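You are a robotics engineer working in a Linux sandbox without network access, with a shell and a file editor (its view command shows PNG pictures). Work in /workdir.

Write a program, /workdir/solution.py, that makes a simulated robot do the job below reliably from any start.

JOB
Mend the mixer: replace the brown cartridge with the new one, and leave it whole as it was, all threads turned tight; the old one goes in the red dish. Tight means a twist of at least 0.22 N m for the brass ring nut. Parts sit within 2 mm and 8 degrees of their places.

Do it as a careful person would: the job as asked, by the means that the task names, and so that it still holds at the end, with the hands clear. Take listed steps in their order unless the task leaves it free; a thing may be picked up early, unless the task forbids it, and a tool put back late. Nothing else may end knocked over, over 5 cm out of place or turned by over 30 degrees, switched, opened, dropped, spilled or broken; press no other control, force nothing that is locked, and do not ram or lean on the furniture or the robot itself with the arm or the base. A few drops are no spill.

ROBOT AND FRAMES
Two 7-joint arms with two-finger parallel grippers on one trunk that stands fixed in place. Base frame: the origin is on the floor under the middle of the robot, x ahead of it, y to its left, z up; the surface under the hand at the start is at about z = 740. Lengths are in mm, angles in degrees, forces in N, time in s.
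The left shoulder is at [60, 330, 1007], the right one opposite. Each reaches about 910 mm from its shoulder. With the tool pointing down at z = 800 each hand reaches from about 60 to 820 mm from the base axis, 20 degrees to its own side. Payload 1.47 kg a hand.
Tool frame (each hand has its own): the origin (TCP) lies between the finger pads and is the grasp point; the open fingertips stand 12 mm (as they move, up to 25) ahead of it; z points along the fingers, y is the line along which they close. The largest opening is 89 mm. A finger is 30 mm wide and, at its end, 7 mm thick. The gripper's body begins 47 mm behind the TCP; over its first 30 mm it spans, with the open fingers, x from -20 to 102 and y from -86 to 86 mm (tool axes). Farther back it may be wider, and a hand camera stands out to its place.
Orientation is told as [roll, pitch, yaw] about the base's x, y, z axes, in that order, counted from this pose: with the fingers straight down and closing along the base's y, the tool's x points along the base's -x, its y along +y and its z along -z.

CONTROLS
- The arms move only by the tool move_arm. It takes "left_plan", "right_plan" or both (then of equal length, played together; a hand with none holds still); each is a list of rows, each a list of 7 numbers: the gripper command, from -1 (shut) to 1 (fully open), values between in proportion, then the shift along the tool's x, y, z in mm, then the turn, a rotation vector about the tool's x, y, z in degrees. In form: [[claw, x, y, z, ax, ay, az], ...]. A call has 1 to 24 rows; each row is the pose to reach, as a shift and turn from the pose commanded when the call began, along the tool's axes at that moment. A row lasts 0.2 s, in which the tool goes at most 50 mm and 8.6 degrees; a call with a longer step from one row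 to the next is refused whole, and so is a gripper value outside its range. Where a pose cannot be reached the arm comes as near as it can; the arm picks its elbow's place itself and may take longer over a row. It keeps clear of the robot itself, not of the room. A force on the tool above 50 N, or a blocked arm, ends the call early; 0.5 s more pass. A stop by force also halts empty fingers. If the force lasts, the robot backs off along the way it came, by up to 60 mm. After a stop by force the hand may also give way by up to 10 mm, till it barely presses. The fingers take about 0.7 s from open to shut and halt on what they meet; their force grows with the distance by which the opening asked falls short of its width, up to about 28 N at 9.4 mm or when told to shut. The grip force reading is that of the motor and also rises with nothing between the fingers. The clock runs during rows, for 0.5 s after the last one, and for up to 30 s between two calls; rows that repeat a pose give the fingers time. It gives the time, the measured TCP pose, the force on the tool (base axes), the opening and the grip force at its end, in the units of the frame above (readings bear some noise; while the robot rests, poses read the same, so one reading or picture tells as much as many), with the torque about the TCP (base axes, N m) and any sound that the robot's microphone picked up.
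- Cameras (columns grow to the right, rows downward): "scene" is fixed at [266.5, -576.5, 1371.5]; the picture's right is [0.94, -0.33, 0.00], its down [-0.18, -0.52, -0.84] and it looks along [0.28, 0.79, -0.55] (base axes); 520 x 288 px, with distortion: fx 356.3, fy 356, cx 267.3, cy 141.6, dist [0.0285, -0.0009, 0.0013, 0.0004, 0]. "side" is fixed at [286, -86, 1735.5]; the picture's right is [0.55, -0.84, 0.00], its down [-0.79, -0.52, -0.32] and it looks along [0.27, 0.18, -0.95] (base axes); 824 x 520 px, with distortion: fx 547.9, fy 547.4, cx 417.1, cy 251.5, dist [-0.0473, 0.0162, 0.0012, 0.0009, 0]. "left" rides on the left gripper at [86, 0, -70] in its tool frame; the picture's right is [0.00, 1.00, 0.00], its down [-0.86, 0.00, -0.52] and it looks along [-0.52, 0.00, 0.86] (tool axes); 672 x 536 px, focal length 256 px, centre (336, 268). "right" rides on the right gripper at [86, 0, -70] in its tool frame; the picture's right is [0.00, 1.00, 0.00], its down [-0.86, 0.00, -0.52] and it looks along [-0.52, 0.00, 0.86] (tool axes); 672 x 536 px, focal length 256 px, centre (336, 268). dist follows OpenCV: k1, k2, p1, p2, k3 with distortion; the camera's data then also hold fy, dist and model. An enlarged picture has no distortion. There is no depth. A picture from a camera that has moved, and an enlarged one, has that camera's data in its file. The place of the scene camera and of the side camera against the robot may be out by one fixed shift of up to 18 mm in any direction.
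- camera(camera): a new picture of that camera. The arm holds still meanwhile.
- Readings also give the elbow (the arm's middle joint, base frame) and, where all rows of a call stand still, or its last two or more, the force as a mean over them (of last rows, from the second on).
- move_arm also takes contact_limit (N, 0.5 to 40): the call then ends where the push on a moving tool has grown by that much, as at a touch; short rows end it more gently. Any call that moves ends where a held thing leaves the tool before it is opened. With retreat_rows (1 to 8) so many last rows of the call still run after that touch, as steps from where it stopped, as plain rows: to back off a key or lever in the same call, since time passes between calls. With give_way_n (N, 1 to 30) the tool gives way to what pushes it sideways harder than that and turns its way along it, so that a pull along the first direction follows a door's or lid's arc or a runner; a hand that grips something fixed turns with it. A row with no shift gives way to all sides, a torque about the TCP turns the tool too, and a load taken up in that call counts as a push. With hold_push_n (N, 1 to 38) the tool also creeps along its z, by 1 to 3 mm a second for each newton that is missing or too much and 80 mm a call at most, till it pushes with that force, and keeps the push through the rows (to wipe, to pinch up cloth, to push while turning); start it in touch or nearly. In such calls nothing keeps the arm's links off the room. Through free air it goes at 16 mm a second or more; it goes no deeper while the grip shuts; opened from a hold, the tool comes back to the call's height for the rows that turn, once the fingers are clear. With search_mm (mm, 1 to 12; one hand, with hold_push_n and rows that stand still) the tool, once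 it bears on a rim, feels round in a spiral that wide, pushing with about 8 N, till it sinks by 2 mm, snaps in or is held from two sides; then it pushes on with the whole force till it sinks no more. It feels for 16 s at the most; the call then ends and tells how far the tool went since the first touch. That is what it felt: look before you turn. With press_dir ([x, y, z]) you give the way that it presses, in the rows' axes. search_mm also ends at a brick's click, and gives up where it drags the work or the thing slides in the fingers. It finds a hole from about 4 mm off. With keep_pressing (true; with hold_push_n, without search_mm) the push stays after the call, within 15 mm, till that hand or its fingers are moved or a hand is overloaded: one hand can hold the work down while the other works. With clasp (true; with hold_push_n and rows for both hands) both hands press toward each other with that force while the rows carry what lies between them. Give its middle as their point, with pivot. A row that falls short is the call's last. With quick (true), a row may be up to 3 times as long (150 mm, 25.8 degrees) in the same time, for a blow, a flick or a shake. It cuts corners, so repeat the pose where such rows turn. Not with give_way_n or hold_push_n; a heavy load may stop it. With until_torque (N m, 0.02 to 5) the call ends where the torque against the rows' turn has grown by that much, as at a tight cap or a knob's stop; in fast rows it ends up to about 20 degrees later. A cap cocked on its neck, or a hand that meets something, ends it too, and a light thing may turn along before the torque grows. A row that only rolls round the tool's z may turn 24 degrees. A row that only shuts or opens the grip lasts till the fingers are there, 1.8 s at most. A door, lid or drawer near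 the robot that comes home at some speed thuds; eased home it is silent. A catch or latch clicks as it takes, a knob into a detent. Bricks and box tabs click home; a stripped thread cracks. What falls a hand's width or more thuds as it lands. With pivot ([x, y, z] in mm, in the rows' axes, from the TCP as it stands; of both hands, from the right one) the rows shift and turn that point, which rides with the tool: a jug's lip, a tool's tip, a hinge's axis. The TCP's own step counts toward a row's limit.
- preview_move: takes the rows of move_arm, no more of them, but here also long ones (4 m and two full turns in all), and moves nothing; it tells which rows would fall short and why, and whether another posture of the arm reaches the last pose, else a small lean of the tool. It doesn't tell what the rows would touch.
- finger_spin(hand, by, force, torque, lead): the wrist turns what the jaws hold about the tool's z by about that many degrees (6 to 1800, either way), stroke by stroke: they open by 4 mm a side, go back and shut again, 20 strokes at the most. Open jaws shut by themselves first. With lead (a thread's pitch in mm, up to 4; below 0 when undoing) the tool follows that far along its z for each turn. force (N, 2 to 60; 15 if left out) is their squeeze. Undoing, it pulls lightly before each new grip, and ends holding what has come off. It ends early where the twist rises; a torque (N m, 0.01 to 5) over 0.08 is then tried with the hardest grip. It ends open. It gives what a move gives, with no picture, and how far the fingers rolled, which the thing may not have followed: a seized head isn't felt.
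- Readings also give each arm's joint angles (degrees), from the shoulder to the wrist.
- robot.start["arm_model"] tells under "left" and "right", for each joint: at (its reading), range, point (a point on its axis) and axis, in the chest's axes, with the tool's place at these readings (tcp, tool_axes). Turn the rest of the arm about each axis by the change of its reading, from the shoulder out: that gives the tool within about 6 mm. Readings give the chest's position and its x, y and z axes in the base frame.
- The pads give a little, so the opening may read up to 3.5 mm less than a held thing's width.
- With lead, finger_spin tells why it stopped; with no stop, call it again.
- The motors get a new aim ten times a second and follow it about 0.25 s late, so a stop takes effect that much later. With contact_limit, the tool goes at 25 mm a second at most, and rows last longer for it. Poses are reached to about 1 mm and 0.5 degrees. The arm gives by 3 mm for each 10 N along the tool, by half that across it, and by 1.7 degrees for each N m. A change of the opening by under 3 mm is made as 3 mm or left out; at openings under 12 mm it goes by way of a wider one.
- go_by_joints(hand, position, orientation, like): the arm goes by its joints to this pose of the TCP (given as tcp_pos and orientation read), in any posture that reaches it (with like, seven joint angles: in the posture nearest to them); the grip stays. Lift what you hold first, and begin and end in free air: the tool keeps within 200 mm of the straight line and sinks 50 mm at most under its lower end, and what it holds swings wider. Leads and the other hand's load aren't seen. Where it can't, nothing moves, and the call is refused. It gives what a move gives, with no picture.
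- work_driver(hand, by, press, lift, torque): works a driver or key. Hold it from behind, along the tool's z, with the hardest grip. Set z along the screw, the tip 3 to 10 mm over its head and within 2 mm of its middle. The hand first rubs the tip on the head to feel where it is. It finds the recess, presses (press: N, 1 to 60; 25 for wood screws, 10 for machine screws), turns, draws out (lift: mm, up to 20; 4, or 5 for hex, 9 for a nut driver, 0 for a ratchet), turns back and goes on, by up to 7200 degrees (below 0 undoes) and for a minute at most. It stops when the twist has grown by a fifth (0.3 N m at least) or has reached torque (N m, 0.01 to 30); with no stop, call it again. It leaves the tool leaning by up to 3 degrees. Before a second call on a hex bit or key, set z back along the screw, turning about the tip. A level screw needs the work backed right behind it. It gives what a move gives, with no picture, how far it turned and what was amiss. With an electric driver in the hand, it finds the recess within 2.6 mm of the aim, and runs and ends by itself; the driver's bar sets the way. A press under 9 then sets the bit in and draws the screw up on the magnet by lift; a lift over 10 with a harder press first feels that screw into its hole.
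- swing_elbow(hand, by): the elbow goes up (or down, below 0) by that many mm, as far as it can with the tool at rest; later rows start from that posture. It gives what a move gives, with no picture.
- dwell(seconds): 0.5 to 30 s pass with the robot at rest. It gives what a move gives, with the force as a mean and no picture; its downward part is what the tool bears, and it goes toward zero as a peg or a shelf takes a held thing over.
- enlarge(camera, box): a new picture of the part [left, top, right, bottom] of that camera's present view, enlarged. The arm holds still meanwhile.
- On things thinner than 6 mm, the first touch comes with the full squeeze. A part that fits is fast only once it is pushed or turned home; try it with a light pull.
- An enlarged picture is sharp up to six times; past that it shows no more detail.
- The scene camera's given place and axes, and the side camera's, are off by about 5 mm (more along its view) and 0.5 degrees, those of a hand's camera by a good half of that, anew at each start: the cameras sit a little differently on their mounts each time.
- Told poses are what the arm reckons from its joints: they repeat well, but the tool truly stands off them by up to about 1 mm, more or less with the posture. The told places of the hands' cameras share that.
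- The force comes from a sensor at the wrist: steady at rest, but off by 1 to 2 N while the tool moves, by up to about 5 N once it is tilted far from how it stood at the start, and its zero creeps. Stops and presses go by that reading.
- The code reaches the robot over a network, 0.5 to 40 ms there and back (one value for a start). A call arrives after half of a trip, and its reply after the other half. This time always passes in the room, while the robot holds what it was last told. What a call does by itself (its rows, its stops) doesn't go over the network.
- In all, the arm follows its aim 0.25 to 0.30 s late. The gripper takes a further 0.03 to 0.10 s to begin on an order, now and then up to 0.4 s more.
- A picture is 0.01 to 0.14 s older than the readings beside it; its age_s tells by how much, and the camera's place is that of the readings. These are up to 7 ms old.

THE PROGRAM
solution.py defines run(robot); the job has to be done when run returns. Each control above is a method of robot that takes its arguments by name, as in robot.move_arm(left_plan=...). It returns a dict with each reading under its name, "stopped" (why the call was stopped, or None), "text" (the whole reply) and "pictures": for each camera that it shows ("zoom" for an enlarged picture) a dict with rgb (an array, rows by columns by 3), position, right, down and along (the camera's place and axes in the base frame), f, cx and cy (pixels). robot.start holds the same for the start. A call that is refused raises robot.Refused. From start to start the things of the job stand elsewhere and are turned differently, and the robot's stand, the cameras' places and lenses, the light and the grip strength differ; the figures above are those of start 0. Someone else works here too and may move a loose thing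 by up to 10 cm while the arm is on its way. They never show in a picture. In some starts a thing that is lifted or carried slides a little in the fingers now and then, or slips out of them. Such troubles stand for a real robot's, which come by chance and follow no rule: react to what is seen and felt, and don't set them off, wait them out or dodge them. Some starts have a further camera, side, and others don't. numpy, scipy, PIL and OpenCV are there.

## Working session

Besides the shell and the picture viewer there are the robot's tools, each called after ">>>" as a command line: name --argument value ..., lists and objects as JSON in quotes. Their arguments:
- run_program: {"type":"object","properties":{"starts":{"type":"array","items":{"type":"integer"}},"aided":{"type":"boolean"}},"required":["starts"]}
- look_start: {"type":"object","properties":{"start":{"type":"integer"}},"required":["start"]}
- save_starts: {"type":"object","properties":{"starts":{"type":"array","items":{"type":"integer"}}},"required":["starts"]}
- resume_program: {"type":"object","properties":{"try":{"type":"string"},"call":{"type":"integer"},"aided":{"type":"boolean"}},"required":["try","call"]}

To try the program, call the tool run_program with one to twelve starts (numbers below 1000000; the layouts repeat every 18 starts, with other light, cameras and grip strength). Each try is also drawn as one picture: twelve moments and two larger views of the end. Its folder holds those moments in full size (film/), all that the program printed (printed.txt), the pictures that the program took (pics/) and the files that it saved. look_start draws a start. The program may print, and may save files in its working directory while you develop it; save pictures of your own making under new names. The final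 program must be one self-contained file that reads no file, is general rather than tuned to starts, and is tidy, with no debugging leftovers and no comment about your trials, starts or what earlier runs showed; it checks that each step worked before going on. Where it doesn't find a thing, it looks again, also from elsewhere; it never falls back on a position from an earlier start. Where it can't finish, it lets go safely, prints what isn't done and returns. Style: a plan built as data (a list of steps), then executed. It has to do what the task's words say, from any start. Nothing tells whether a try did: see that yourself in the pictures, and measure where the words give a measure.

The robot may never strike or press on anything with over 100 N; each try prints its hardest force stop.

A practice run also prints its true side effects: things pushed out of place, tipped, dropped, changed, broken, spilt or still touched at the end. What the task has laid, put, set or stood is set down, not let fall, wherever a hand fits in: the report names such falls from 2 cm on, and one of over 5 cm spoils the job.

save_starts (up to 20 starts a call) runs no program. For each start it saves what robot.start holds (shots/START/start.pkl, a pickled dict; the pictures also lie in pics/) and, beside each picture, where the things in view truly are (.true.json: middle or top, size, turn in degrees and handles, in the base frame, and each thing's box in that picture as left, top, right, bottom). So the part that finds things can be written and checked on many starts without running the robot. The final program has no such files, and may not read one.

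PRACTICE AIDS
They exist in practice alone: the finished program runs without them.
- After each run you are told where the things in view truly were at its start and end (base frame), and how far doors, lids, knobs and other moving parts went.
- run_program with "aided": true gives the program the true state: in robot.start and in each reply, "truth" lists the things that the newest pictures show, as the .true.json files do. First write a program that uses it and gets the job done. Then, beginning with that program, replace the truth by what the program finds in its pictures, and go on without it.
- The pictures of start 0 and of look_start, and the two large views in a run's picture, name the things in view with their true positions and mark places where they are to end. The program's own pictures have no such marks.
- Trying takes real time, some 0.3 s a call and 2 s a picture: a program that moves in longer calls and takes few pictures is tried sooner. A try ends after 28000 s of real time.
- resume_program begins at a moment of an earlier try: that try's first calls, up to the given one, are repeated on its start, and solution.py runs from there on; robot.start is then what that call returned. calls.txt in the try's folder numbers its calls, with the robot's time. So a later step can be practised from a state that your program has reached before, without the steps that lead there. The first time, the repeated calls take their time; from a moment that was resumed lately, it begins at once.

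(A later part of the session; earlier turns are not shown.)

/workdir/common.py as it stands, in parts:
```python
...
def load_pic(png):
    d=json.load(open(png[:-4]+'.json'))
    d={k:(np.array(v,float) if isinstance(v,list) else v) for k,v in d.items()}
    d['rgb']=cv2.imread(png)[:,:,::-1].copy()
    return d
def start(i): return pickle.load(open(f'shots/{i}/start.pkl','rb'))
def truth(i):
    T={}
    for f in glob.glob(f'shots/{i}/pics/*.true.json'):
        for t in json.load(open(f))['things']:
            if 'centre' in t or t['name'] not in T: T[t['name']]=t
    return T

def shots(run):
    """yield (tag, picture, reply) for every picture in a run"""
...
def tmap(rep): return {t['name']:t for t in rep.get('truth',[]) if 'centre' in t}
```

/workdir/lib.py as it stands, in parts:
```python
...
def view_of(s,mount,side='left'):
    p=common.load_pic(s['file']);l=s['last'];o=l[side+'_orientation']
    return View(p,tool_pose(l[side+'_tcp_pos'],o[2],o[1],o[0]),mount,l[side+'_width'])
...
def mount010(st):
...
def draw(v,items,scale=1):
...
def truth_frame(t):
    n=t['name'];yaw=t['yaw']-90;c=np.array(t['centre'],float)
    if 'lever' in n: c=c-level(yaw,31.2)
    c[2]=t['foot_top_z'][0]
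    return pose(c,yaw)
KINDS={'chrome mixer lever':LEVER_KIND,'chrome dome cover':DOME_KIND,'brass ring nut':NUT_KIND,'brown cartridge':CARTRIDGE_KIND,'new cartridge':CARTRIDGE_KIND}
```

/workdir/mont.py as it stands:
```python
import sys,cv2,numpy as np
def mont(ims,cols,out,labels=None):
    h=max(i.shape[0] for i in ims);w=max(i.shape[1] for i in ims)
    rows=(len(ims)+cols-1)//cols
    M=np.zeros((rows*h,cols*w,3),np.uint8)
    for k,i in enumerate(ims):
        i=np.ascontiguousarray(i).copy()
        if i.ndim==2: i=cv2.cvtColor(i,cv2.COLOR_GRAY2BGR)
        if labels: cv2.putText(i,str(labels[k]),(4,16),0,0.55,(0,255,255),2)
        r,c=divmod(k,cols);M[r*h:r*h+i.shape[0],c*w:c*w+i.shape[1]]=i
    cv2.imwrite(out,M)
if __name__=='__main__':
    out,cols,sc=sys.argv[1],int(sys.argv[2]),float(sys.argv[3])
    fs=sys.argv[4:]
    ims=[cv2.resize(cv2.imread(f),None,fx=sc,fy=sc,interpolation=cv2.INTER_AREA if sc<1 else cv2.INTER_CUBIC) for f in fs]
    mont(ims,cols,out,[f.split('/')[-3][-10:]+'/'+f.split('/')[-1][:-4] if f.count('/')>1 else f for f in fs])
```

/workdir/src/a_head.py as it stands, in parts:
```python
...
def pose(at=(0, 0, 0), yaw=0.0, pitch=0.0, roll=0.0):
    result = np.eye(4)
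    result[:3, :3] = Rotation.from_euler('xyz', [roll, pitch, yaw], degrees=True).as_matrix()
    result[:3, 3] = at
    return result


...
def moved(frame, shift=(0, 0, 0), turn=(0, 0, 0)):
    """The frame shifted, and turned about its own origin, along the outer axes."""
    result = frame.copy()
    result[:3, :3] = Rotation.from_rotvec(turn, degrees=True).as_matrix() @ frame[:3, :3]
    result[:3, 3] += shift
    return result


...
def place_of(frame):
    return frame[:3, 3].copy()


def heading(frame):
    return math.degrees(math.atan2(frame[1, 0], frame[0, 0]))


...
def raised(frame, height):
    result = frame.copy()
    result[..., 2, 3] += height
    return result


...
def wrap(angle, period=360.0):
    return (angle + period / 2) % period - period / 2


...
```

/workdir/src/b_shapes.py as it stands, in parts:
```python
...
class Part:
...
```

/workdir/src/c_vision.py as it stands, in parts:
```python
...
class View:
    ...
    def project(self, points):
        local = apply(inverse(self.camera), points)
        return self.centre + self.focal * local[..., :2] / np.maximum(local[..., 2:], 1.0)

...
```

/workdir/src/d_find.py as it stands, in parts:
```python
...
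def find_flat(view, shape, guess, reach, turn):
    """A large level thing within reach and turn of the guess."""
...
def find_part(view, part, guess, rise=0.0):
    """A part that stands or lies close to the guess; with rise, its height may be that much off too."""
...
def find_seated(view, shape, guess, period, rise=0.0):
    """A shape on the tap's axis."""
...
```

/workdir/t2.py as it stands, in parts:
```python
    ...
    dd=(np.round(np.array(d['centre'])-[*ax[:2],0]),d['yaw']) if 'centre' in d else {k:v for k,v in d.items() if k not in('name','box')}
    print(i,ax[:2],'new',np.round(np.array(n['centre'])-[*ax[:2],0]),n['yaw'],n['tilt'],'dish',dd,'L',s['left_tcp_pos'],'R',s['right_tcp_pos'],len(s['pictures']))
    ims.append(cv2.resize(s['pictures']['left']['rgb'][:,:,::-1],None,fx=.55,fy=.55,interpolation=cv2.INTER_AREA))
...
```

```bash
cd /workdir; cat solution.py; ls runs
```

```text
import math
import numpy as np
import cv2
from scipy.spatial.transform import Rotation as Rot

R0 = np.diag([-1.0, 1.0, -1.0])

def ori(yaw=0.0, pitch=0.0, roll=0.0):
    return Rot.from_euler('xyz', [roll, pitch, yaw], degrees=True).as_matrix() @ R0

def project(pic, P):
    d = np.asarray(P, float) - pic['position']
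    z = d @ pic['along']
    return np.stack([pic['cx'] + pic['f'] * (d @ pic['right']) / z, pic['cy'] + pic['f'] * (d @ pic['down']) / z], -1)

class Arm:
    def __init__(s, robot, side):
        s.r, s.side = robot, side
        s.last = robot.start
        s.p = np.array(robot.start[side + '_tcp_pos'], float)
        o = robot.start[side + '_orientation']
        s.R = ori(o[2], o[1], o[0])
        s.g = 1.0 if robot.start[side+'_width']>85 else -1.0
    def sync(s, rep=None):
        rep = rep or s.last
        s.last = rep
        s.p = np.array(rep[s.side + '_tcp_pos'], float)
        o = rep[s.side + '_orientation']
        s.R = ori(o[2], o[1], o[0])
    def show(s, tag=''):
        l = s.last; k = s.side + '_'
        print(tag, 't', l['t'], 'p', l[k+'tcp_pos'], 'o', l[k+'orientation'], 'F', l[k+'ft_force'], 'T', l[k+'ft_torque'], 'w', l[k+'width'], 'gf', l[k+'grip_force'], 'j7', l[k+'joint angles'][6])
        for line in l['text'].split('\n'):
            if not line.startswith(('left_', 'right_', 't:', 'chest', 'left joints', 'right joints')): print('     |', line)
    def rows(s, p, R, step=40, astep=8, g=None, n=None):
        d = s.R.T @ (np.asarray(p, float) - s.p)
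        rv = Rot.from_matrix(s.R.T @ R).as_rotvec(degrees=True)
        n = n or max(1, math.ceil(np.linalg.norm(d) / step), math.ceil(np.linalg.norm(rv) / astep))
        return [[s.g if g is None else g, *(d * k / n), *(rv * k / n)] for k in range(1, n + 1)]
    def go(s, p=None, R=None, step=40, astep=8, hold=0, **kw):
        p = s.p if p is None else np.asarray(p, float)
        R = s.R if R is None else R
        while True:
            rows = s.rows(p, R, step, astep)
            done = len(rows) + hold <= 24
            rows = rows + [rows[-1]] * hold if done else rows[:min(24,len(rows)-1)]
            s.last = s.r.move_arm(**{s.side + '_plan': [[float(x) for x in r] for r in rows]}, **kw)
            if s.last['stopped'] or 'hold_push_n' in kw or 'give_way_n' in kw:
                s.sync(); return s.last
            s.p = s.p + s.R @ np.array(rows[-1][1:4]); s.R = s.R @ Rot.from_rotvec(rows[-1][4:], degrees=True).as_matrix()
            if done: return s.last
    def grip(s, w):
        s.g = float(np.clip(w / 89 * 2 - 1, -1, 1))
        s.last = s.r.move_arm(**{s.side + '_plan': [[s.g, 0, 0, 0, 0, 0, 0]] * 2})
        return s.last
    def zoom(s, P, half=56, cam=None):
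        cam = cam or s.side
        pic = s.r.camera(camera=cam)['pictures'][cam]
        u, v = project(pic, P)
        return s.r.enlarge(camera=cam, box=[int(u - half), int(v - half*0.8), int(u + half), int(v + half*0.8)])['pictures']['zoom']

def tr(rep):
    for t in rep.get('truth', []):
        if 'centre' in t and any(k in t['name'] for k in ('cartridge','dome','lever','nut')): print('     T', t['name'], t['centre'], t['yaw'], t['tilt'], t['foot_top_z'])

def run(robot):
    L = Arm(robot, 'left'); R = Arm(robot, 'right')
    T = {}
    def upd(rep):
        for t in rep.get('truth', []):
            if 'centre' in t: T[t['name']] = t
        return rep
    upd(robot.start)
    def look(P, half, tag):
        pic = upd(robot.camera(camera='left'))['pictures']['left']
        u, v = project(pic, P)
        u = np.clip(u, half, 672-half); v = np.clip(v, half*.8, 536-half*.8)
        upd(robot.enlarge(camera='left', box=[int(u - half), int(v - half*0.8), int(u + half), int(v + half*0.8)]))
        robot.log[-1][1]['tag'] = tag
    def axis(name):
        t = T[name]; c = np.array(t['centre'][:2])
        if 'lever' in name: c = c + 31.2 * np.array([-math.sin(math.radians(t['yaw'])), math.cos(math.radians(t['yaw']))])
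        return c
    def go(p, yaw=None, **kw):
        L.go(p, None if yaw is None else ori(yaw), **kw)
        if not L.last['stopped'] and np.linalg.norm(np.array(L.last['left_tcp_pos']) - p) > 2 and not kw.get('soft'):
            print('resync'); L.sync(); L.go(p, None if yaw is None else ori(yaw), **kw)
        if 'heard' in L.last['text'] or (L.last['stopped'] and 'contact_limit' not in kw): L.show('ev')
    def rel(name, tag):
        t = T[name]; p = np.array(L.last['left_tcp_pos'])
        print(tag, name, 't', L.last['t'], 'rel', np.round(axis(name) - p[:2], 1), round(t['centre'][2] - p[2], 1), 'yaw', t['yaw'], 'tilt', t['tilt'], 'w', L.last['left_width'])
    X, Y = axis('chrome dome cover')
    R.go([330, -330, 1100])
    go([X-90, Y, 1020], 0); look([X, Y, 904], 70, 'survey')
    r = robot.preview_move(left_plan=[[1, -100, 0, 0, 0, 0, 0], [1, -400, 0, 0, 0, 0, 0]]); print({k: v for k, v in r.items() if k not in ('truth',) and not k.startswith(('left_', 'right_'))})
    go([X, Y, 940], 0); look([X, Y, 904], 75, 'cal')
    for a in (90, 180, 270):
        go([X, Y, 940], a, astep=22); look([X, Y, 904], 75, 'cal')
    go([X, Y, 940], 180, astep=22)
    go([X-60, Y+40, 980], 180); look([X, Y, 904], 56, 'cal')
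    go([X-60, Y+40, 980], 90, astep=22); look([X, Y, 904], 56, 'cal')
    go([X, Y, 940], 0)
    parts = [('chrome mixer lever', 906, 65, (35, 220), 30, 878), ('chrome dome cover', 887, 65, (-75, 125), 30, 857),
             ('brass ring nut', 884.5, 55, (35, 125), 30, 853.5), ('brown cartridge', 885, 45, (-170, 50), 30, 819)]
    for name, zg, w, (dx, dy), yaw, zb in parts:
        go([X, Y, 940], 0); look([X, Y, zg-10], 75, 'tap ' + name); L.grip(w)
        X, Y = axis('mixer tap body') + [24, 0] if 'mixer tap body' in T else (X, Y)
        go([X, Y, zg], 0); L.grip(0)
        if 'nut' in name:
            z = zg; L.grip(52); go([X, Y, z], 30, astep=22); L.grip(0)
            for k in range(6):
                L.go([X, Y, z+.56], ori(165), astep=20); z += 1.125; L.go([X, Y, z], ori(300), astep=20)
                L.go([X, Y, z+3]); 
                if L.last['left_tcp_pos'][2] > z + 1.6: break
                L.go([X, Y, z]); L.grip(52); L.go([X, Y, z], ori(165), astep=22); L.go([X, Y, z], ori(30), astep=22); L.grip(0)
            go([X, Y, 940]); go([X, Y, 940], 165, astep=22); go([X, Y, 940], 0, astep=22); zg = z
        else:
            L.go([X, Y, zg+12], step=4); go([X, Y, 940])
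        look([X, Y, 925], 100, 'held ' + name); rel(name, 'lifted')
        go([X+dx, Y+dy, 940], yaw)
        zs = (749 if dx > -130 else 740) + zg - zb
        go([X+dx, Y+dy, zs+14]); look([X+dx, Y+dy, zs], 100, 'held ' + name); rel(name, 'carried')
        go([X+dx, Y+dy, zs-5], step=3, contact_limit=2.5); L.grip(w); L.sync(); go([X+dx, Y+dy, 940], yaw)
    go([X, Y, 940], 0); look([X, Y, 857], 75, 'bore')
    for name, zg, w, (dx, dy), yaw, zb in parts[::-1]:
        go([X+dx, Y+dy, 940], yaw); look([X+dx, Y+dy, 770], 120, 'far ' + name); rel(name, 'far')
        if T[name]['tilt'] > 10: print('tilted', T[name]); break
        x, y = axis(name); zs = T[name]['foot_top_z'][0] + zg - zb + (4 if 'nut' in name else 0)
        go([x, y, 940], yaw); L.grip(w); go([x, y, zs+50]); look([x, y, zs-10], 75, 'near ' + name); rel(name, 'near')
        x, y = axis(name); go([x, y, zs+50]); go([x, y, zs], step=5, contact_limit=6); L.grip(0)
        look([x, y, zs-10], 100, 'held ' + name); rel(name, 'gripped')
        go([x, y, 940], yaw); go([X, Y, 940], 0); look([X, Y, 925], 100, 'held ' + name); rel(name, 'over')
        if L.last['left_width'] < 5: break
        go([X, Y, zg+2], step=5, contact_limit=6); L.show('in')
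        if 'nut' in name:
            z = L.last['left_tcp_pos'][2]
            for k in range(4):
                L.grip(52); L.go([X, Y, z], ori(150), astep=22); L.go([X, Y, z], ori(300), astep=22); L.grip(0)
                L.go([X, Y, z-.56], ori(165), astep=20); z -= 1.125; L.go([X, Y, z], ori(30), astep=20)
            L.show('nut')
        L.grip(w); L.sync(); go([X, Y, 940])
    L.grip(89); go([X, Y, 940], 0); look([X, Y, 904], 75, 'end')

import pickle as _pickle
class _Spy:
    def __init__(s, robot):
        s._r = robot; s.start = robot.start; s.Refused = robot.Refused; s.log = [('start', {}, s._strip(robot.start))]
    def _strip(s, rep):
        o = dict(rep)
        o['pictures'] = {c: {k: v for k, v in p.items() if k != 'rgb'} for c, p in rep.get('pictures', {}).items()}
        return o
    def __getattr__(s, name):
        fn = getattr(s._r, name)
        def call(**kw):
            rep = fn(**kw)
            s.log.append((name, kw, s._strip(rep)))
            return rep
        return call
_run = run
def run(robot):
    spy = _Spy(robot)
    try:
        _run(spy)
    finally:
        _pickle.dump(spy.log, open('log.pkl', 'wb'))
002_start0
003_start0
004_start0
005_start0
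006_start0
007_start0
008_start0
009_start0
010_start1
010_start12
010_start13
010_start17
010_start4
010_start5
010_start8
010_start9
```

```bash
cd /workdir; cat > t12.py <<'E'
from lib import *
for i in range(18):
    T=common.truth(i);s=common.start(i)
    ax=np.array(T['chrome dome cover']['centre'][:2])
    o=f"{i} axis {ax} "
    for n in T:
        t=T[n]
        if 'centre' in t and any(k in n for k in('dish','new')): o+=f"| {n[:8]} {np.array(t['centre'])-[*ax,0]} yaw {t['yaw']} tilt {t['tilt']} "
    print(o,'L',s['left_tcp_pos'],'R',s['right_tcp_pos'],list(s['pictures']))
print(json.dumps(common.truth(0),indent=0).replace('\n',' ')[:3500])
E
python t12.py; ls runs/010_start4 runs/010_start4/film | head -40
```

```text
0 axis [577.  90.] | new cart [ -23. -105.  787.] yaw -21.0 tilt 0 | red dish [ -52. -212.  760.] yaw -90.0 tilt 0  L [412.6, 209.9, 1080.4] R [366.1, -139.4, 1118.3] ['scene', 'right', 'left', 'side']
1 axis [677.  40.] | new cart [  69. -156.  787.] yaw 120.0 tilt 0 | red dish [ -52. -212.  760.] yaw -90.0 tilt 0  L [370.0, 127.7, 1123.1] R [362.7, -148.1, 1117.4] ['scene', 'right', 'left', 'side']
2 axis [577.  90.] | new cart [  62. -164.  787.] yaw 47.0 tilt 0 | red dish [ -52. -212.  760.] yaw -90.0 tilt 0  L [343.9, 187.0, 1132.4] R [378.7, -99.8, 1133.9] ['scene', 'right', 'left', 'side']
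3 axis [577. -10.] | new cart [ 72. -98. 787.] yaw -125.0 tilt 0  L [377.1, 104.8, 1084.2] R [326.5, -216.4, 1155.4] ['scene', 'right', 'left', 'side']
4 axis [677. 140.] | new cart [ 145. -139.  757.] yaw 89.0 tilt 90  L [377.2, 267.0, 1133.2] R [374.3, -116.5, 1147.9] ['scene', 'right', 'left', 'side']
5 axis [527.  40.] | new cart [  41. -149.  787.] yaw 139.0 tilt 0 | red dish [ -52. -212.  760.] yaw -90.0 tilt 0  L [350.7, 174.7, 1120.2] R [419.1, -196.1, 1073.4] ['scene', 'right', 'left', 'side']
6 axis [677. 140.] | new cart [  44. -181.  787.] yaw 4.0 tilt 0 | red dish [ -52. -212.  760.] yaw -90.0 tilt 0  L [402.3, 229.8, 1095.7] R [365.4, -140.4, 1113.0] ['scene', 'right', 'left', 'side']
7 axis [527. 190.] | new cart [ -22. -105.  787.] yaw -156.0 tilt 0 | red dish [ -52. -212.  760.] yaw -90.0 tilt 0  L [363.6, 285.7, 1143.7] R [389.5, -39.9, 1083.7] ['scene', 'right', 'left', 'side']
8 axis [527. 190.] | new cart [ 154. -207.  757.] yaw 95.0 tilt 90 | red dish [ -52. -212.  760.] yaw -90.0 tilt 0  L [370.6, 277.4, 1072.4] R [390.7, -26.5, 1061.5] ['scene', 'right', 'left', 'side']
9 axis [627.  90.] | new cart [  75. -151.  787.] yaw -143.0 tilt 0 | red dish [ -52. -212.  760.] yaw -90.0 tilt 0  L [417.0, 201.4, 1063.2] R [443.3, -207.3, 1118.8] ['scene', 'right', 'left', 'side']
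10 axis [627. 190.] | new cart [  76. -161.  787.] yaw -141.0 tilt 0 | red dish [ -52. -212.  760.] yaw -90.0 tilt 0  L [385.4, 255.7, 1079.2] R [388.4, -52.4, 1087.9] ['scene', 'right', 'left', 'side']
11 axis [627.  40.] | new cart [  61. -194.  787.] yaw -112.0 tilt 0 | red dish [ -52. -212.  760.] yaw -90.0 tilt 0  L [366.5, 139.5, 1139.7] R [347.7, -179.8, 1131.6] ['scene', 'right', 'left', 'side']
12 axis [627. -10.] | new cart [  63. -104.  787.] yaw -99.0 tilt 0  L [449.4, 110.8, 1054.8] R [337.8, -197.9, 1160.9] ['scene', 'right', 'left', 'side']
13 axis [627.  90.] | new cart [  69. -152.  787.] yaw -100.0 tilt 0 | red dish [ -52. -212.  760.] yaw -90.0 tilt 0  L [408.1, 217.7, 1118.9] R [380.5, -93.4, 1090.7] ['scene', 'right', 'left', 'side']
14 axis [627.  90.] | new cart [ 128. -174.  778.] yaw 111.0 tilt 0 | red dish [ -52. -212.  760.] yaw -90.0 tilt 0  L [433.1, 163.1, 1058.8] R [359.1, -156.4, 1142.0] ['scene', 'right', 'left', 'side']
15 axis [677. 140.] | new cart [ -32. -119.  787.] yaw -166.0 tilt 0  L [401.0, 231.1, 1065.6] R [384.2, -74.4, 1094.0] ['scene', 'right', 'left', 'side']
16 axis [577. 140.] | new cart [  -7. -119.  787.] yaw 104.0 tilt 0 | red dish [ -52. -212.  760.] yaw -90.0 tilt 0  L [403.2, 227.1, 1070.8] R [387.6, -56.0, 1071.8] ['scene', 'right', 'left', 'side']
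17 axis [677. 140.] | new cart [ 129. -101.  758.] yaw -109.0 tilt 90  L [347.9, 178.0, 1125.8] R [373.6, -116.1, 1141.1] ['scene', 'right', 'left', 'side']
{ "new cartridge": { "name": "new cartridge", "centre": [ 554.0, -15.0, 787.0 ], "size": [ 35.0, 37.0, 76.0 ], "yaw": -21.0, "tilt": 0, "foot_top_z": [ 749.0, 825.0 ], "box": [ 189, 254, 221, 289 ] }, "chrome dome cover": { "name": "chrome dome cover", "centre": [ 577.0, 90.0, 867.0 ], "size": [ 47.0, 47.0, 20.0 ], "yaw": -90.0, "tilt": 0, "foot_top_z": [ 857.0, 877.0 ], "box": [ 248, 298, 272, 327 ] }, "chrome mixer lever": { "name": "chrome mixer lever", "centre": [ 546.0, 90.0, 891.0 ], "size": [ 45.0, 108.0, 26.0 ], "yaw": -90.0, "tilt": 0, "foot_top_z": [ 878.0, 904.0 ], "box": [ 226, 279, 268, 346 ] }, "red dish": { "name": "red dish", "centre": [ 525.0, -122.0, 760.0 ], "size": [ 90.0, 110.0, 22.0 ], "yaw": -90.0, "tilt": 0, "foot_top_z": [ 749.0, 771.0 ], "box": [ 98, 218, 178, 281 ] }, "mixer tap body": { "name": "mixer tap body", "centre": [ 553.0, 90.0, 803.0 ], "size": [ 120.0, 168.0, 108.0 ], "yaw": -90.0, "tilt": 0, "foot_top_z": [ 749.0, 857.0 ], "box": [ 222, 222, 305, 314 ] }, "blue work board": { "name": "blue work board", "centre": [ 555.0, 90.0, 744.0 ], "size": [ 540.0, 210.0, 9.0 ], "yaw": -90.0, "tilt": 0, "foot_top_z": [ 740.0, 749.0 ], "box": [ 92, 204, 430, 308 ] } }
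runs/010_start4:
calls.txt
film
film.png
log.pkl
pics
printed.txt
solution.py

runs/010_start4/film:
00_0s.png
01_18s.png
02_37s.png
03_60s.png
04_76s.png
05_91s.png
06_108s.png
07_128s.png
08_153s.png
09_191s.png
10_226s.png
11_264s.png
```

View /workdir/start0/pics/000_left.png

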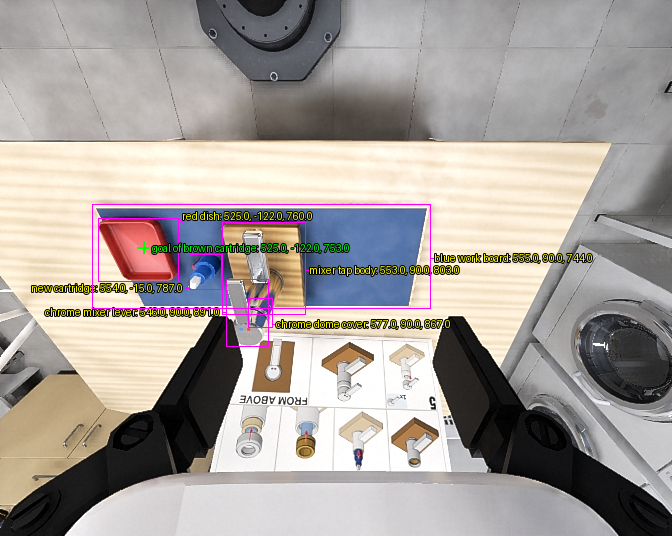

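View /workdir/start0/pics/000_scene.png

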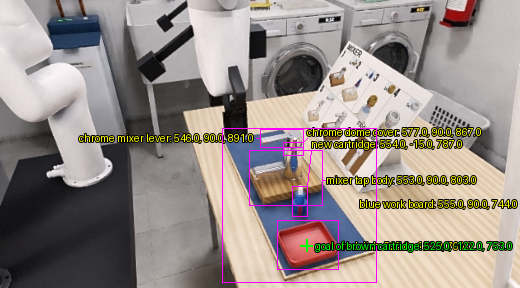

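```bash
cd /workdir; cat > t13.py <<'E'
from lib import *
ims=[]
for i in (4,8,14,17,1,2):
    p=common.load_pic(f'shots/{i}/pics/000_side.png') if os.path.exists(f'shots/{i}/pics/000_side.png') else None
    T=common.truth(i);ax=np.array(T['chrome dome cover']['centre'])
    g=np.arange(-320,320,1.);X,Y=np.meshgrid(ax[0]+60-g,ax[1]-g,indexing='ij')
    uv=common.project(p,np.stack([X,Y,X*0+745],-1)).astype(np.float32)
    im=cv2.remap(p['rgb'][:,:,::-1].copy(),uv[...,0],uv[...,1],1)
    for d in (0,100,150,200,250): cv2.line(im,(0,380-d),(15,380-d),(0,0,255),1);cv2.putText(im,str(d),(16,384-d),0,.4,(0,0,255))
    ims.append(im)
mont(ims,3,'v/leaf.png',(4,8,14,17,1,2))
E
sed -i '1a import os' t13.py; ls shots/4/pics; python t13.py
```

```text
000_left.json
000_left.png
000_left.true.json
000_right.json
000_right.png
000_right.true.json
000_scene.json
000_scene.png
000_scene.true.json
000_side.json
000_side.png
000_side.true.json
```

View /workdir/v/leaf.png

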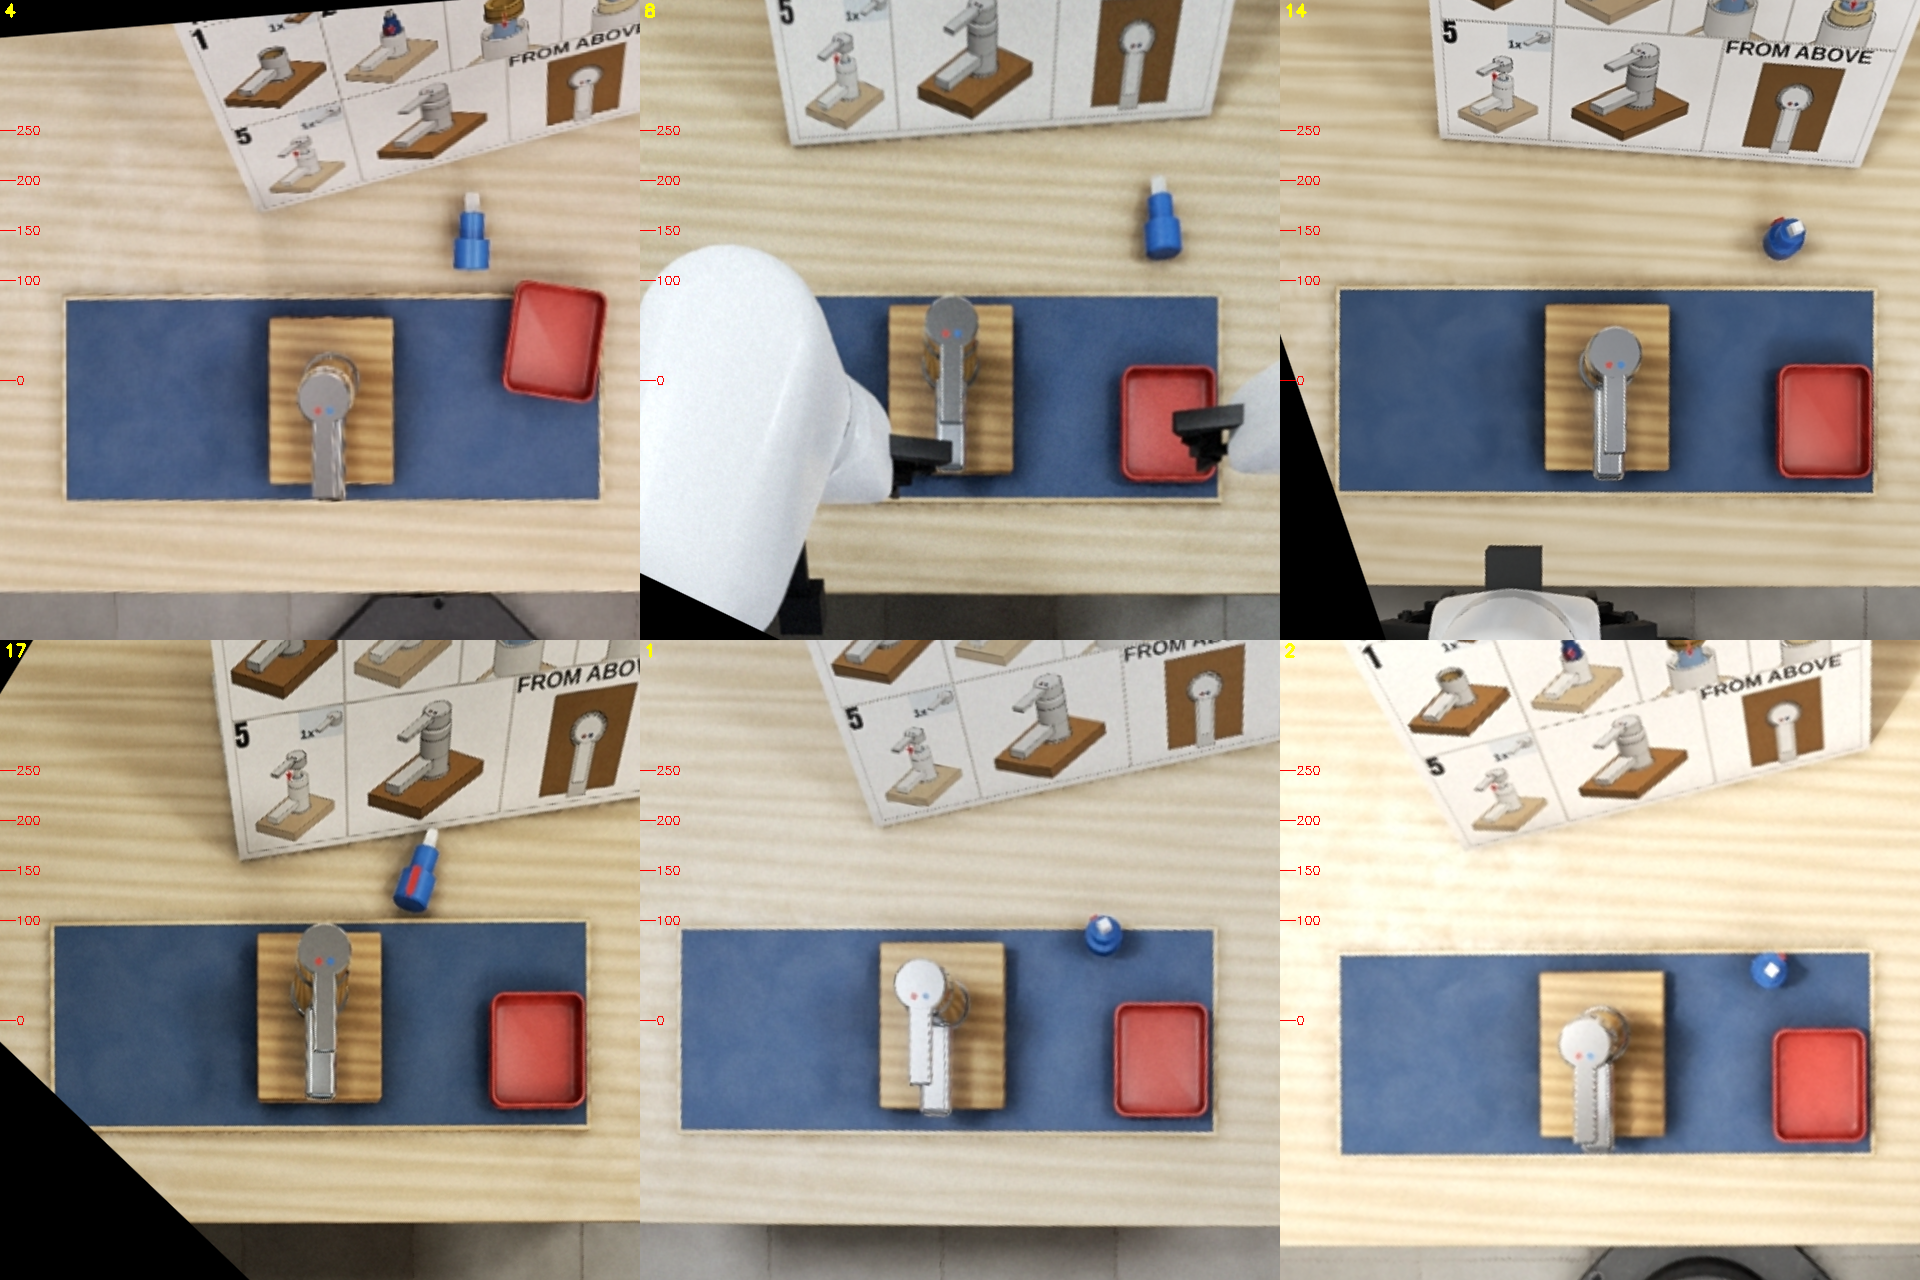

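```bash
cd /workdir; cat > t14.py <<'E'
from lib import *
import time
rng=np.random.default_rng(0)
ims=[];labs=[]
for st in (1,4,5,8,9,12,13,17):
    m=mount010(st)
    for s in common.shots(f'010_start{st}'):
        tag=s['tag']
        if not tag.startswith(('far','near')): continue
        name=tag.split(' ',1)[1];T=common.tmap(s['rep'])
        if name not in T or T[name]['tilt']>5: continue
        v=view_of(s,m);F=truth_frame(T[name])
        part=Part(name,KINDS[name])
        g=moved(F,[*rng.uniform(-6,6,2),0],[0,0,rng.uniform(-180,180)])
        t0=time.time();sc,fr=find_part(v,part,g);dt=time.time()-t0
        per=part.kind.period or 1
        wrong=find_part(v,part,moved(F,[40,25,0]))[0]
        print(st,tag[:18].ljust(18),'%.2f'%sc,(place_of(fr)-place_of(F)),'%.1f'%wrap(heading(fr)-heading(F),per),'wrong %.2f'%wrong,'t %.1f'%dt)
        if tag.startswith('near'): ims.append(cv2.resize(draw(v,[(part.kind.shape,fr)]),(400,320),interpolation=cv2.INTER_AREA));labs.append(f'{st} {sc:.2f}')
mont(ims,5,'v/fp.png',labs)
E
python t14.py; python -c "
import pickle;from lib import *
from lib import _M
for st in (1,4,5,8,9,12,13,17): mount010(st)
pickle.dump(_M,open('mounts.pkl','wb'))"
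```

```text
1 far brown cartridg 0.73 [ 0.92  1.15 -0.07] 0.1 wrong 0.01 t 0.3
1 near brown cartrid 0.81 [1.04 1.02 0.01] 0.1 wrong 0.02 t 0.3
1 far brass ring nut 0.93 [-0.64  0.57 -0.13] -0.1 wrong 0.05 t 0.2
1 near brass ring nu 0.96 [-0.5   0.47 -0.13] 0.1 wrong 0.05 t 0.2
1 far chrome dome co 0.75 [-0.49  0.04  0.05] -0.3 wrong 0.05 t 0.1
1 near chrome dome c 0.92 [-0.36 -0.3  -0.11] -0.1 wrong 0.14 t 0.1
1 far chrome mixer l 0.79 [-0.73  0.94  0.19] 0.6 wrong 0.00 t 0.5
1 near chrome mixer  0.78 [-0.68 -0.1   0.19] 0.4 wrong 0.00 t 0.5
4 far brown cartridg 0.66 [-0.02 -0.46 -0.04] -0.8 wrong 0.00 t 0.3
4 near brown cartrid 0.75 [ 0.11 -0.32  0.02] -0.5 wrong 0.00 t 0.3
4 far brass ring nut 0.92 [-0.13 -1.96 -0.03] -1.0 wrong 0.04 t 0.2
4 near brass ring nu 0.96 [ 0.2  -1.39  0.05] -0.5 wrong 0.08 t 0.2
4 far chrome dome co 0.87 [ 0.08 -1.08  0.03] 0.3 wrong 0.04 t 0.1
4 near chrome dome c 0.92 [ 0.29 -1.28  0.11] -0.1 wrong 0.08 t 0.1
4 far chrome mixer l 0.81 [ 0.53 -1.81  0.23] -0.5 wrong 0.00 t 0.6
4 near chrome mixer  0.79 [ 0.65 -1.76  0.27] -0.2 wrong 0.00 t 0.6
5 far brown cartridg 0.69 [ 1.06  0.39 -0.06] -0.0 wrong 0.03 t 0.3
5 near brown cartrid 0.75 [ 1.    1.09 -0.  ] -0.1 wrong 0.05 t 0.3
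5 far brass ring nut 0.93 [ 1.24 -0.84 -0.1 ] 0.0 wrong 0.04 t 0.2
5 near brass ring nu 0.97 [0.28 0.06 0.04] -0.0 wrong 0.09 t 0.2
5 far chrome dome co 0.84 [-0.31 -0.15  0.08] -0.3 wrong 0.05 t 0.1
5 near chrome dome c 0.92 [-0.62 -0.52  0.25] -0.1 wrong 0.08 t 0.1
5 far chrome mixer l 0.81 [0.23 0.03 0.29] -0.2 wrong 0.00 t 0.6
5 near chrome mixer  0.82 [-0.48  0.13  0.49] -0.1 wrong 0.15 t 0.6
8 far brown cartridg 0.72 [ 1.86  0.5  -0.14] 0.1 wrong 0.00 t 0.2
8 near brown cartrid 0.78 [ 1.81  0.67 -0.09] 0.0 wrong 0.01 t 0.2
8 far brass ring nut 0.93 [ 0.89 -0.65 -0.15] -0.4 wrong 0.04 t 0.2
8 near brass ring nu 0.97 [ 1.88  0.08 -0.18] -0.7 wrong 0.06 t 0.2
9 far brown cartridg 0.75 [ 0.52  0.6  -0.12] -0.3 wrong 0.00 t 0.3
9 near brown cartrid 0.79 [ 0.47  0.63 -0.03] 0.0 wrong 0.00 t 0.2
12 far brown cartridg 0.70 [ 0.74  0.34 -0.06] -0.1 wrong 0.01 t 0.3
12 near brown cartrid 0.81 [ 0.74  1.02 -0.2 ] -0.1 wrong 0.15 t 0.3
12 far brass ring nut 0.93 [-0.2  -0.68 -0.07] 0.1 wrong 0.04 t 0.2
12 near brass ring nu 0.96 [ 0.37 -0.45 -0.28] 0.8 wrong 0.06 t 0.2
12 far chrome dome co 0.82 [-0.55 -0.23  0.01] -0.2 wrong 0.05 t 0.1
12 near chrome dome c 0.91 [-0.32  0.26 -0.27] 0.2 wrong 0.12 t 0.1
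12 far chrome mixer l 0.81 [-0.3  -0.23  0.16] -0.3 wrong 0.00 t 0.5
12 near chrome mixer  0.80 [-0.12  0.26 -0.24] -0.1 wrong 0.00 t 0.6
13 far brown cartridg 0.69 [ 0.78  0.25 -0.1 ] -0.0 wrong 0.02 t 0.2
13 near brown cartrid 0.77 [ 0.36  0.6  -0.05] 0.2 wrong 0.00 t 0.3
13 far brass ring nut 0.93 [ 0.05 -0.72 -0.07] -0.3 wrong 0.03 t 0.2
13 near brass ring nu 0.97 [-0.3  -0.62 -0.06] -0.3 wrong 0.09 t 0.2
13 far chrome dome co 0.81 [-0.11 -1.4   0.05] -0.2 wrong 0.03 t 0.1
13 near chrome dome c 0.91 [-0.22 -0.73  0.02] 0.5 wrong 0.13 t 0.1
13 far chrome mixer l 0.81 [ 0.66 -1.07  0.22] -0.2 wrong 0.00 t 0.5
13 near chrome mixer  0.78 [ 0.62 -1.33  0.25] -0.2 wrong 0.00 t 0.5
17 far brown cartridg 0.00 [ -5.59 -12.67   0.  ] -26.1 wrong 0.00 t 0.0
17 near brown cartrid 0.61 [ 1.15  0.1  -0.01] 0.3 wrong 0.01 t 0.3
```

```bash
cd /workdir; cat > t15.py <<'E'
from lib import *
import time,glob
rng=np.random.default_rng(0)
ims=[];labs=[]
for st in (1,4,5,8,9,12,13,17):
    m=mount010(st);ax=common.truth(st)['chrome dome cover']['centre']
    tap=pose((ax[0],ax[1],RIM),180)
    S=common.shots(f'010_start{st}')
    for k,s in enumerate(S):
        tag=s['tag']
        if tag=='far brown cartridge' and st==17:
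            v=view_of(s,m);ims.append(cv2.resize(draw(v,[]),(400,320),interpolation=cv2.INTER_AREA));labs.append('17far')
        if not tag.startswith(('tap','bore','survey')): continue
        v=view_of(s,m);g=moved(tap,[*rng.uniform(-4,4,2),0],[0,0,rng.uniform(-3,3)])
        if 'lever' in tag or tag=='survey': sh,z,per=LEVER,21,360
        elif 'dome' in tag: sh,z,per=DOME,0,0
        elif 'nut' in tag: sh,z,per=NUT,-8,30
        elif 'cartr' in tag: sh,z,per=SEATED_CARTRIDGE,-38,90
        else: sh,z,per=MOUTH,0,0
        sc,fr=find_seated(v,sh,raised(g,z),per)
        s2,f2=find_seated(v,STEM,raised(g,-38),90) if z in(0,-8,-38) and tag!='bore' else (0,raised(tap,-38))
        pv=view_of(S[k-1],m);s3,f3=find_flat(pv,BLOCK,g,16,9)
        print(st,tag[:18].ljust(18),'%.2f'%sc,place_of(fr)-place_of(raised(tap,z)),'%.1f'%wrap(heading(fr)-180,per or 1),'| stem %.2f'%s2,(place_of(f2)-place_of(tap))[:2],'%.1f'%wrap(heading(f2)-180),'| block %.2f'%s3,(place_of(f3)-place_of(tap))[:2],'%.1f'%wrap(heading(f3)-180))
        if st in(1,9,17) : ims.append(cv2.resize(draw(v,[(sh,fr)]),(400,320),interpolation=cv2.INTER_AREA));labs.append(f'{st} {sc:.2f}')
mont(ims,5,'v/fp.png',labs)
E
python t15.py
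```

```text
1 survey             0.81 [ 0.    0.26 -0.  ] 0.2 | stem 0.00 [0. 0.] 0.0 | block 0.88 [ 0.12 -0.27] 0.2
1 tap chrome mixer l 0.82 [-0.21 -0.14  0.01] 0.1 | stem 0.00 [0. 0.] 0.0 | block 0.86 [-0.43 -0.01] 0.1
1 tap chrome dome co 0.83 [-0.09 -0.13 -0.04] 0.3 | stem 0.78 [-0.22 -0.16] 0.2 | block 0.86 [ 0.07 -0.06] 0.1
1 tap brass ring nut 0.79 [-0.18 -0.04 -0.02] 0.1 | stem 0.83 [-0.18 -0.14] -0.2 | block 0.89 [ 0.32 -0.99] 0.0
1 tap brown cartridg 0.81 [-0.36  0.09 -0.04] 0.5 | stem 0.85 [-0.31  0.03] 0.3 | block 0.90 [-0.45  0.08] 0.1
1 bore               0.89 [-0.31  0.11 -0.03] 0.2 | stem 0.00 [0. 0.] 0.0 | block 0.90 [0.06 0.1 ] 0.1
4 survey             0.77 [-0.51 -1.7   0.  ] -0.2 | stem 0.00 [0. 0.] 0.0 | block 0.85 [-5.79 -2.18] -0.2
4 tap chrome mixer l 0.75 [-0.27 -1.96  0.06] -0.2 | stem 0.00 [0. 0.] 0.0 | block 0.84 [-1.06 -2.39] -0.5
4 tap chrome dome co 0.79 [-0.51 -1.83  0.01] -0.0 | stem 0.84 [-0.54 -2.1 ] -2.8 | block 0.85 [-1.34 -2.12] -0.4
4 tap brass ring nut 0.77 [-0.49 -1.96 -0.02] 0.7 | stem 0.83 [-0.53 -2.01] -0.5 | block 0.90 [-0.96 -2.5 ] -0.4
4 tap brown cartridg 0.80 [1.55 2.4  0.02] 3.4 | stem 0.88 [1.71 2.44] 3.7 | block 0.87 [0.92 1.94] 2.2
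4 bore               0.88 [ 0.93  2.13 -0.02] -0.1 | stem 0.00 [0. 0.] 0.0 | block 0.87 [0.82 1.77] 2.1
5 survey             0.85 [ 1.11 -0.03  0.04] 0.0 | stem 0.00 [0. 0.] 0.0 | block 0.90 [ 0.92 -1.21] -0.1
5 tap chrome mixer l 0.82 [0.09 0.09 0.08] 0.1 | stem 0.00 [0. 0.] 0.0 | block 0.86 [-0.15 -0.78] -0.1
5 tap chrome dome co 0.83 [0.18 0.08 0.08] 0.3 | stem 0.80 [ 0.25 -0.04] -1.8 | block 0.87 [ 0.23 -0.41] -0.1
5 tap brass ring nut 0.75 [-0.03  0.07  0.01] 0.0 | stem 0.84 [0.04 0.01] -1.3 | block 0.91 [-0.24 -0.51] -0.1
5 tap brown cartridg 0.80 [0.11 0.13 0.03] -0.4 | stem 0.88 [0.17 0.29] 1.2 | block 0.91 [ 0.15 -0.19] 0.1
5 bore               0.88 [0.1  0.14 0.02] 0.4 | stem 0.00 [0. 0.] 0.0 | block 0.91 [ 0.1  -0.48] 0.0
8 survey             0.82 [1.06 0.62 0.03] 0.1 | stem 0.00 [0. 0.] 0.0 | block 0.88 [ 1.03 -0.26] 0.1
8 tap chrome mixer l 0.80 [ 0.09  0.13 -0.  ] 0.2 | stem 0.00 [0. 0.] 0.0 | block 0.87 [ 0.11 -0.41] -0.0
8 tap chrome dome co 0.81 [-0.01  0.93 -0.06] -0.5 | stem 0.78 [-0.16  0.83] -1.0 | block 0.86 [ 0.17 -0.3 ] 0.0
8 tap brass ring nut 0.81 [ 0.06  0.64 -0.03] 0.3 | stem 0.86 [-0.04  0.54] -1.2 | block 0.91 [ 0.18 -0.45] 0.0
8 tap brown cartridg 0.77 [ 0.88  0.15 -0.02] -1.0 | stem 0.85 [0.88 0.15] -1.0 | block 0.89 [0.88 0.19] 0.4
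8 bore               0.90 [ 0.57  0.18 -0.05] -0.4 | stem 0.00 [0. 0.] 0.0 | block 0.91 [0.99 0.06] 0.4
9 survey             0.73 [0.87 1.33 0.02] 0.4 | stem 0.00 [0. 0.] 0.0 | block 0.88 [-0.44  0.15] 0.2
9 tap chrome mixer l 0.78 [-0.38 -0.09 -0.04] 0.3 | stem 0.00 [0. 0.] 0.0 | block 0.86 [-0.49 -0.5 ] 0.1
9 tap chrome dome co 0.82 [-0.71 -0.06 -0.05] -0.5 | stem 0.85 [-0.79 -0.09] -0.1 | block 0.87 [-0.72 -0.41] 0.2
9 tap brass ring nut 0.80 [ 0.12  0.18 -0.02] 0.5 | stem 0.88 [0.06 0.25] 1.2 | block 0.92 [-0.57 -0.57] 0.1
9 tap brown cartridg 0.82 [-0.12  1.25 -0.06] 2.7 | stem 0.91 [-0.29  1.27] 2.8 | block 0.92 [-0.04  0.99] 1.0
9 bore               0.89 [-0.01  1.17 -0.04] 0.4 | stem 0.00 [0. 0.] 0.0 | block 0.93 [0.11 0.82] 0.9
12 survey             0.85 [-0.77 -0.15 -0.04] 0.1 | stem 0.00 [0. 0.] 0.0 | block 0.87 [-1.33 -1.01] 0.1
12 tap chrome mixer l 0.80 [-0.37 -0.03 -0.09] 0.2 | stem 0.00 [0. 0.] 0.0 | block 0.86 [-0.81 -0.71] 0.1
12 tap chrome dome co 0.83 [ 0.03 -0.28 -0.08] 0.3 | stem 0.81 [-0.09 -0.21] 0.3 | block 0.85 [-0.29 -1.1 ] 0.0
12 tap brass ring nut 0.78 [-0.43 -0.18 -0.02] -0.4 | stem 0.85 [-0.54 -0.08] 0.6 | block 0.90 [-0.5  -1.03] 0.2
12 tap brown cartridg 0.80 [-0.31 -0.01 -0.02] 0.2 | stem 0.88 [-0.29  0.06] 0.6 | block 0.90 [-0.73 -0.88] 0.1
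12 bore               0.89 [-0.43  0.07 -0.04] -0.4 | stem 0.00 [0. 0.] 0.0 | block 0.91 [-0.09 -0.84] 0.1
13 survey             0.83 [ 0.03 -0.91  0.  ] -0.1 | stem 0.00 [0. 0.] 0.0 | block 0.88 [ 0.07 -2.09] -0.1
13 tap chrome mixer l 0.78 [-0.15 -0.68  0.06] -0.1 | stem 0.00 [0. 0.] 0.0 | block 0.86 [-0.18 -1.5 ] -0.1
13 tap chrome dome co 0.83 [-0.14 -0.48 -0.02] -0.4 | stem 0.81 [-0.22 -0.44] 0.3 | block 0.85 [-0.13 -1.  ] -0.1
13 tap brass ring nut 0.80 [-0.03 -1.09 -0.03] 0.0 | stem 0.86 [-0.12 -1.04] -0.1 | block 0.90 [ 0.13 -1.74] -0.1
13 tap brown cartridg 0.81 [-0.03 -0.67 -0.02] -0.6 | stem 0.88 [ 0.04 -0.6 ] -0.4 | block 0.90 [-0.32 -1.61] -0.0
13 bore               0.89 [-0.01 -1.02 -0.02] 0.5 | stem 0.00 [0. 0.] 0.0 | block 0.90 [ 0.2  -1.96] 0.0
17 survey             0.79 [ 0.62 -1.03  0.02] -0.2 | stem 0.00 [0. 0.] 0.0 | block 0.86 [ 0.63 -2.21] -0.4
17 tap chrome mixer l 0.75 [-0.03 -0.26  0.03] -0.3 | stem 0.00 [0. 0.] 0.0 | block 0.87 [-0.19 -0.89] -0.3
17 tap chrome dome co 0.83 [ 0.03 -0.61 -0.01] -0.3 | stem 0.89 [-0.06 -0.63] -0.7 | block 0.86 [ 0.13 -1.27] -0.2
17 tap brass ring nut 0.78 [ 0.   -0.29 -0.02] -0.3 | stem 0.90 [-0.16 -0.37] -1.2 | block 0.91 [-0.11 -0.53] -0.3
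17 tap brown cartridg 0.70 [-0.36 -0.24  0.01] -0.0 | stem 0.90 [-0.3  -0.18] 0.2 | block 0.90 [-0.26 -0.78] -0.2
17 bore               0.75 [-0.45  0.09 -0.02] -0.1 | stem 0.00 [0. 0.] 0.0 | block 0.92 [-0.53 -0.59] -0.1
```

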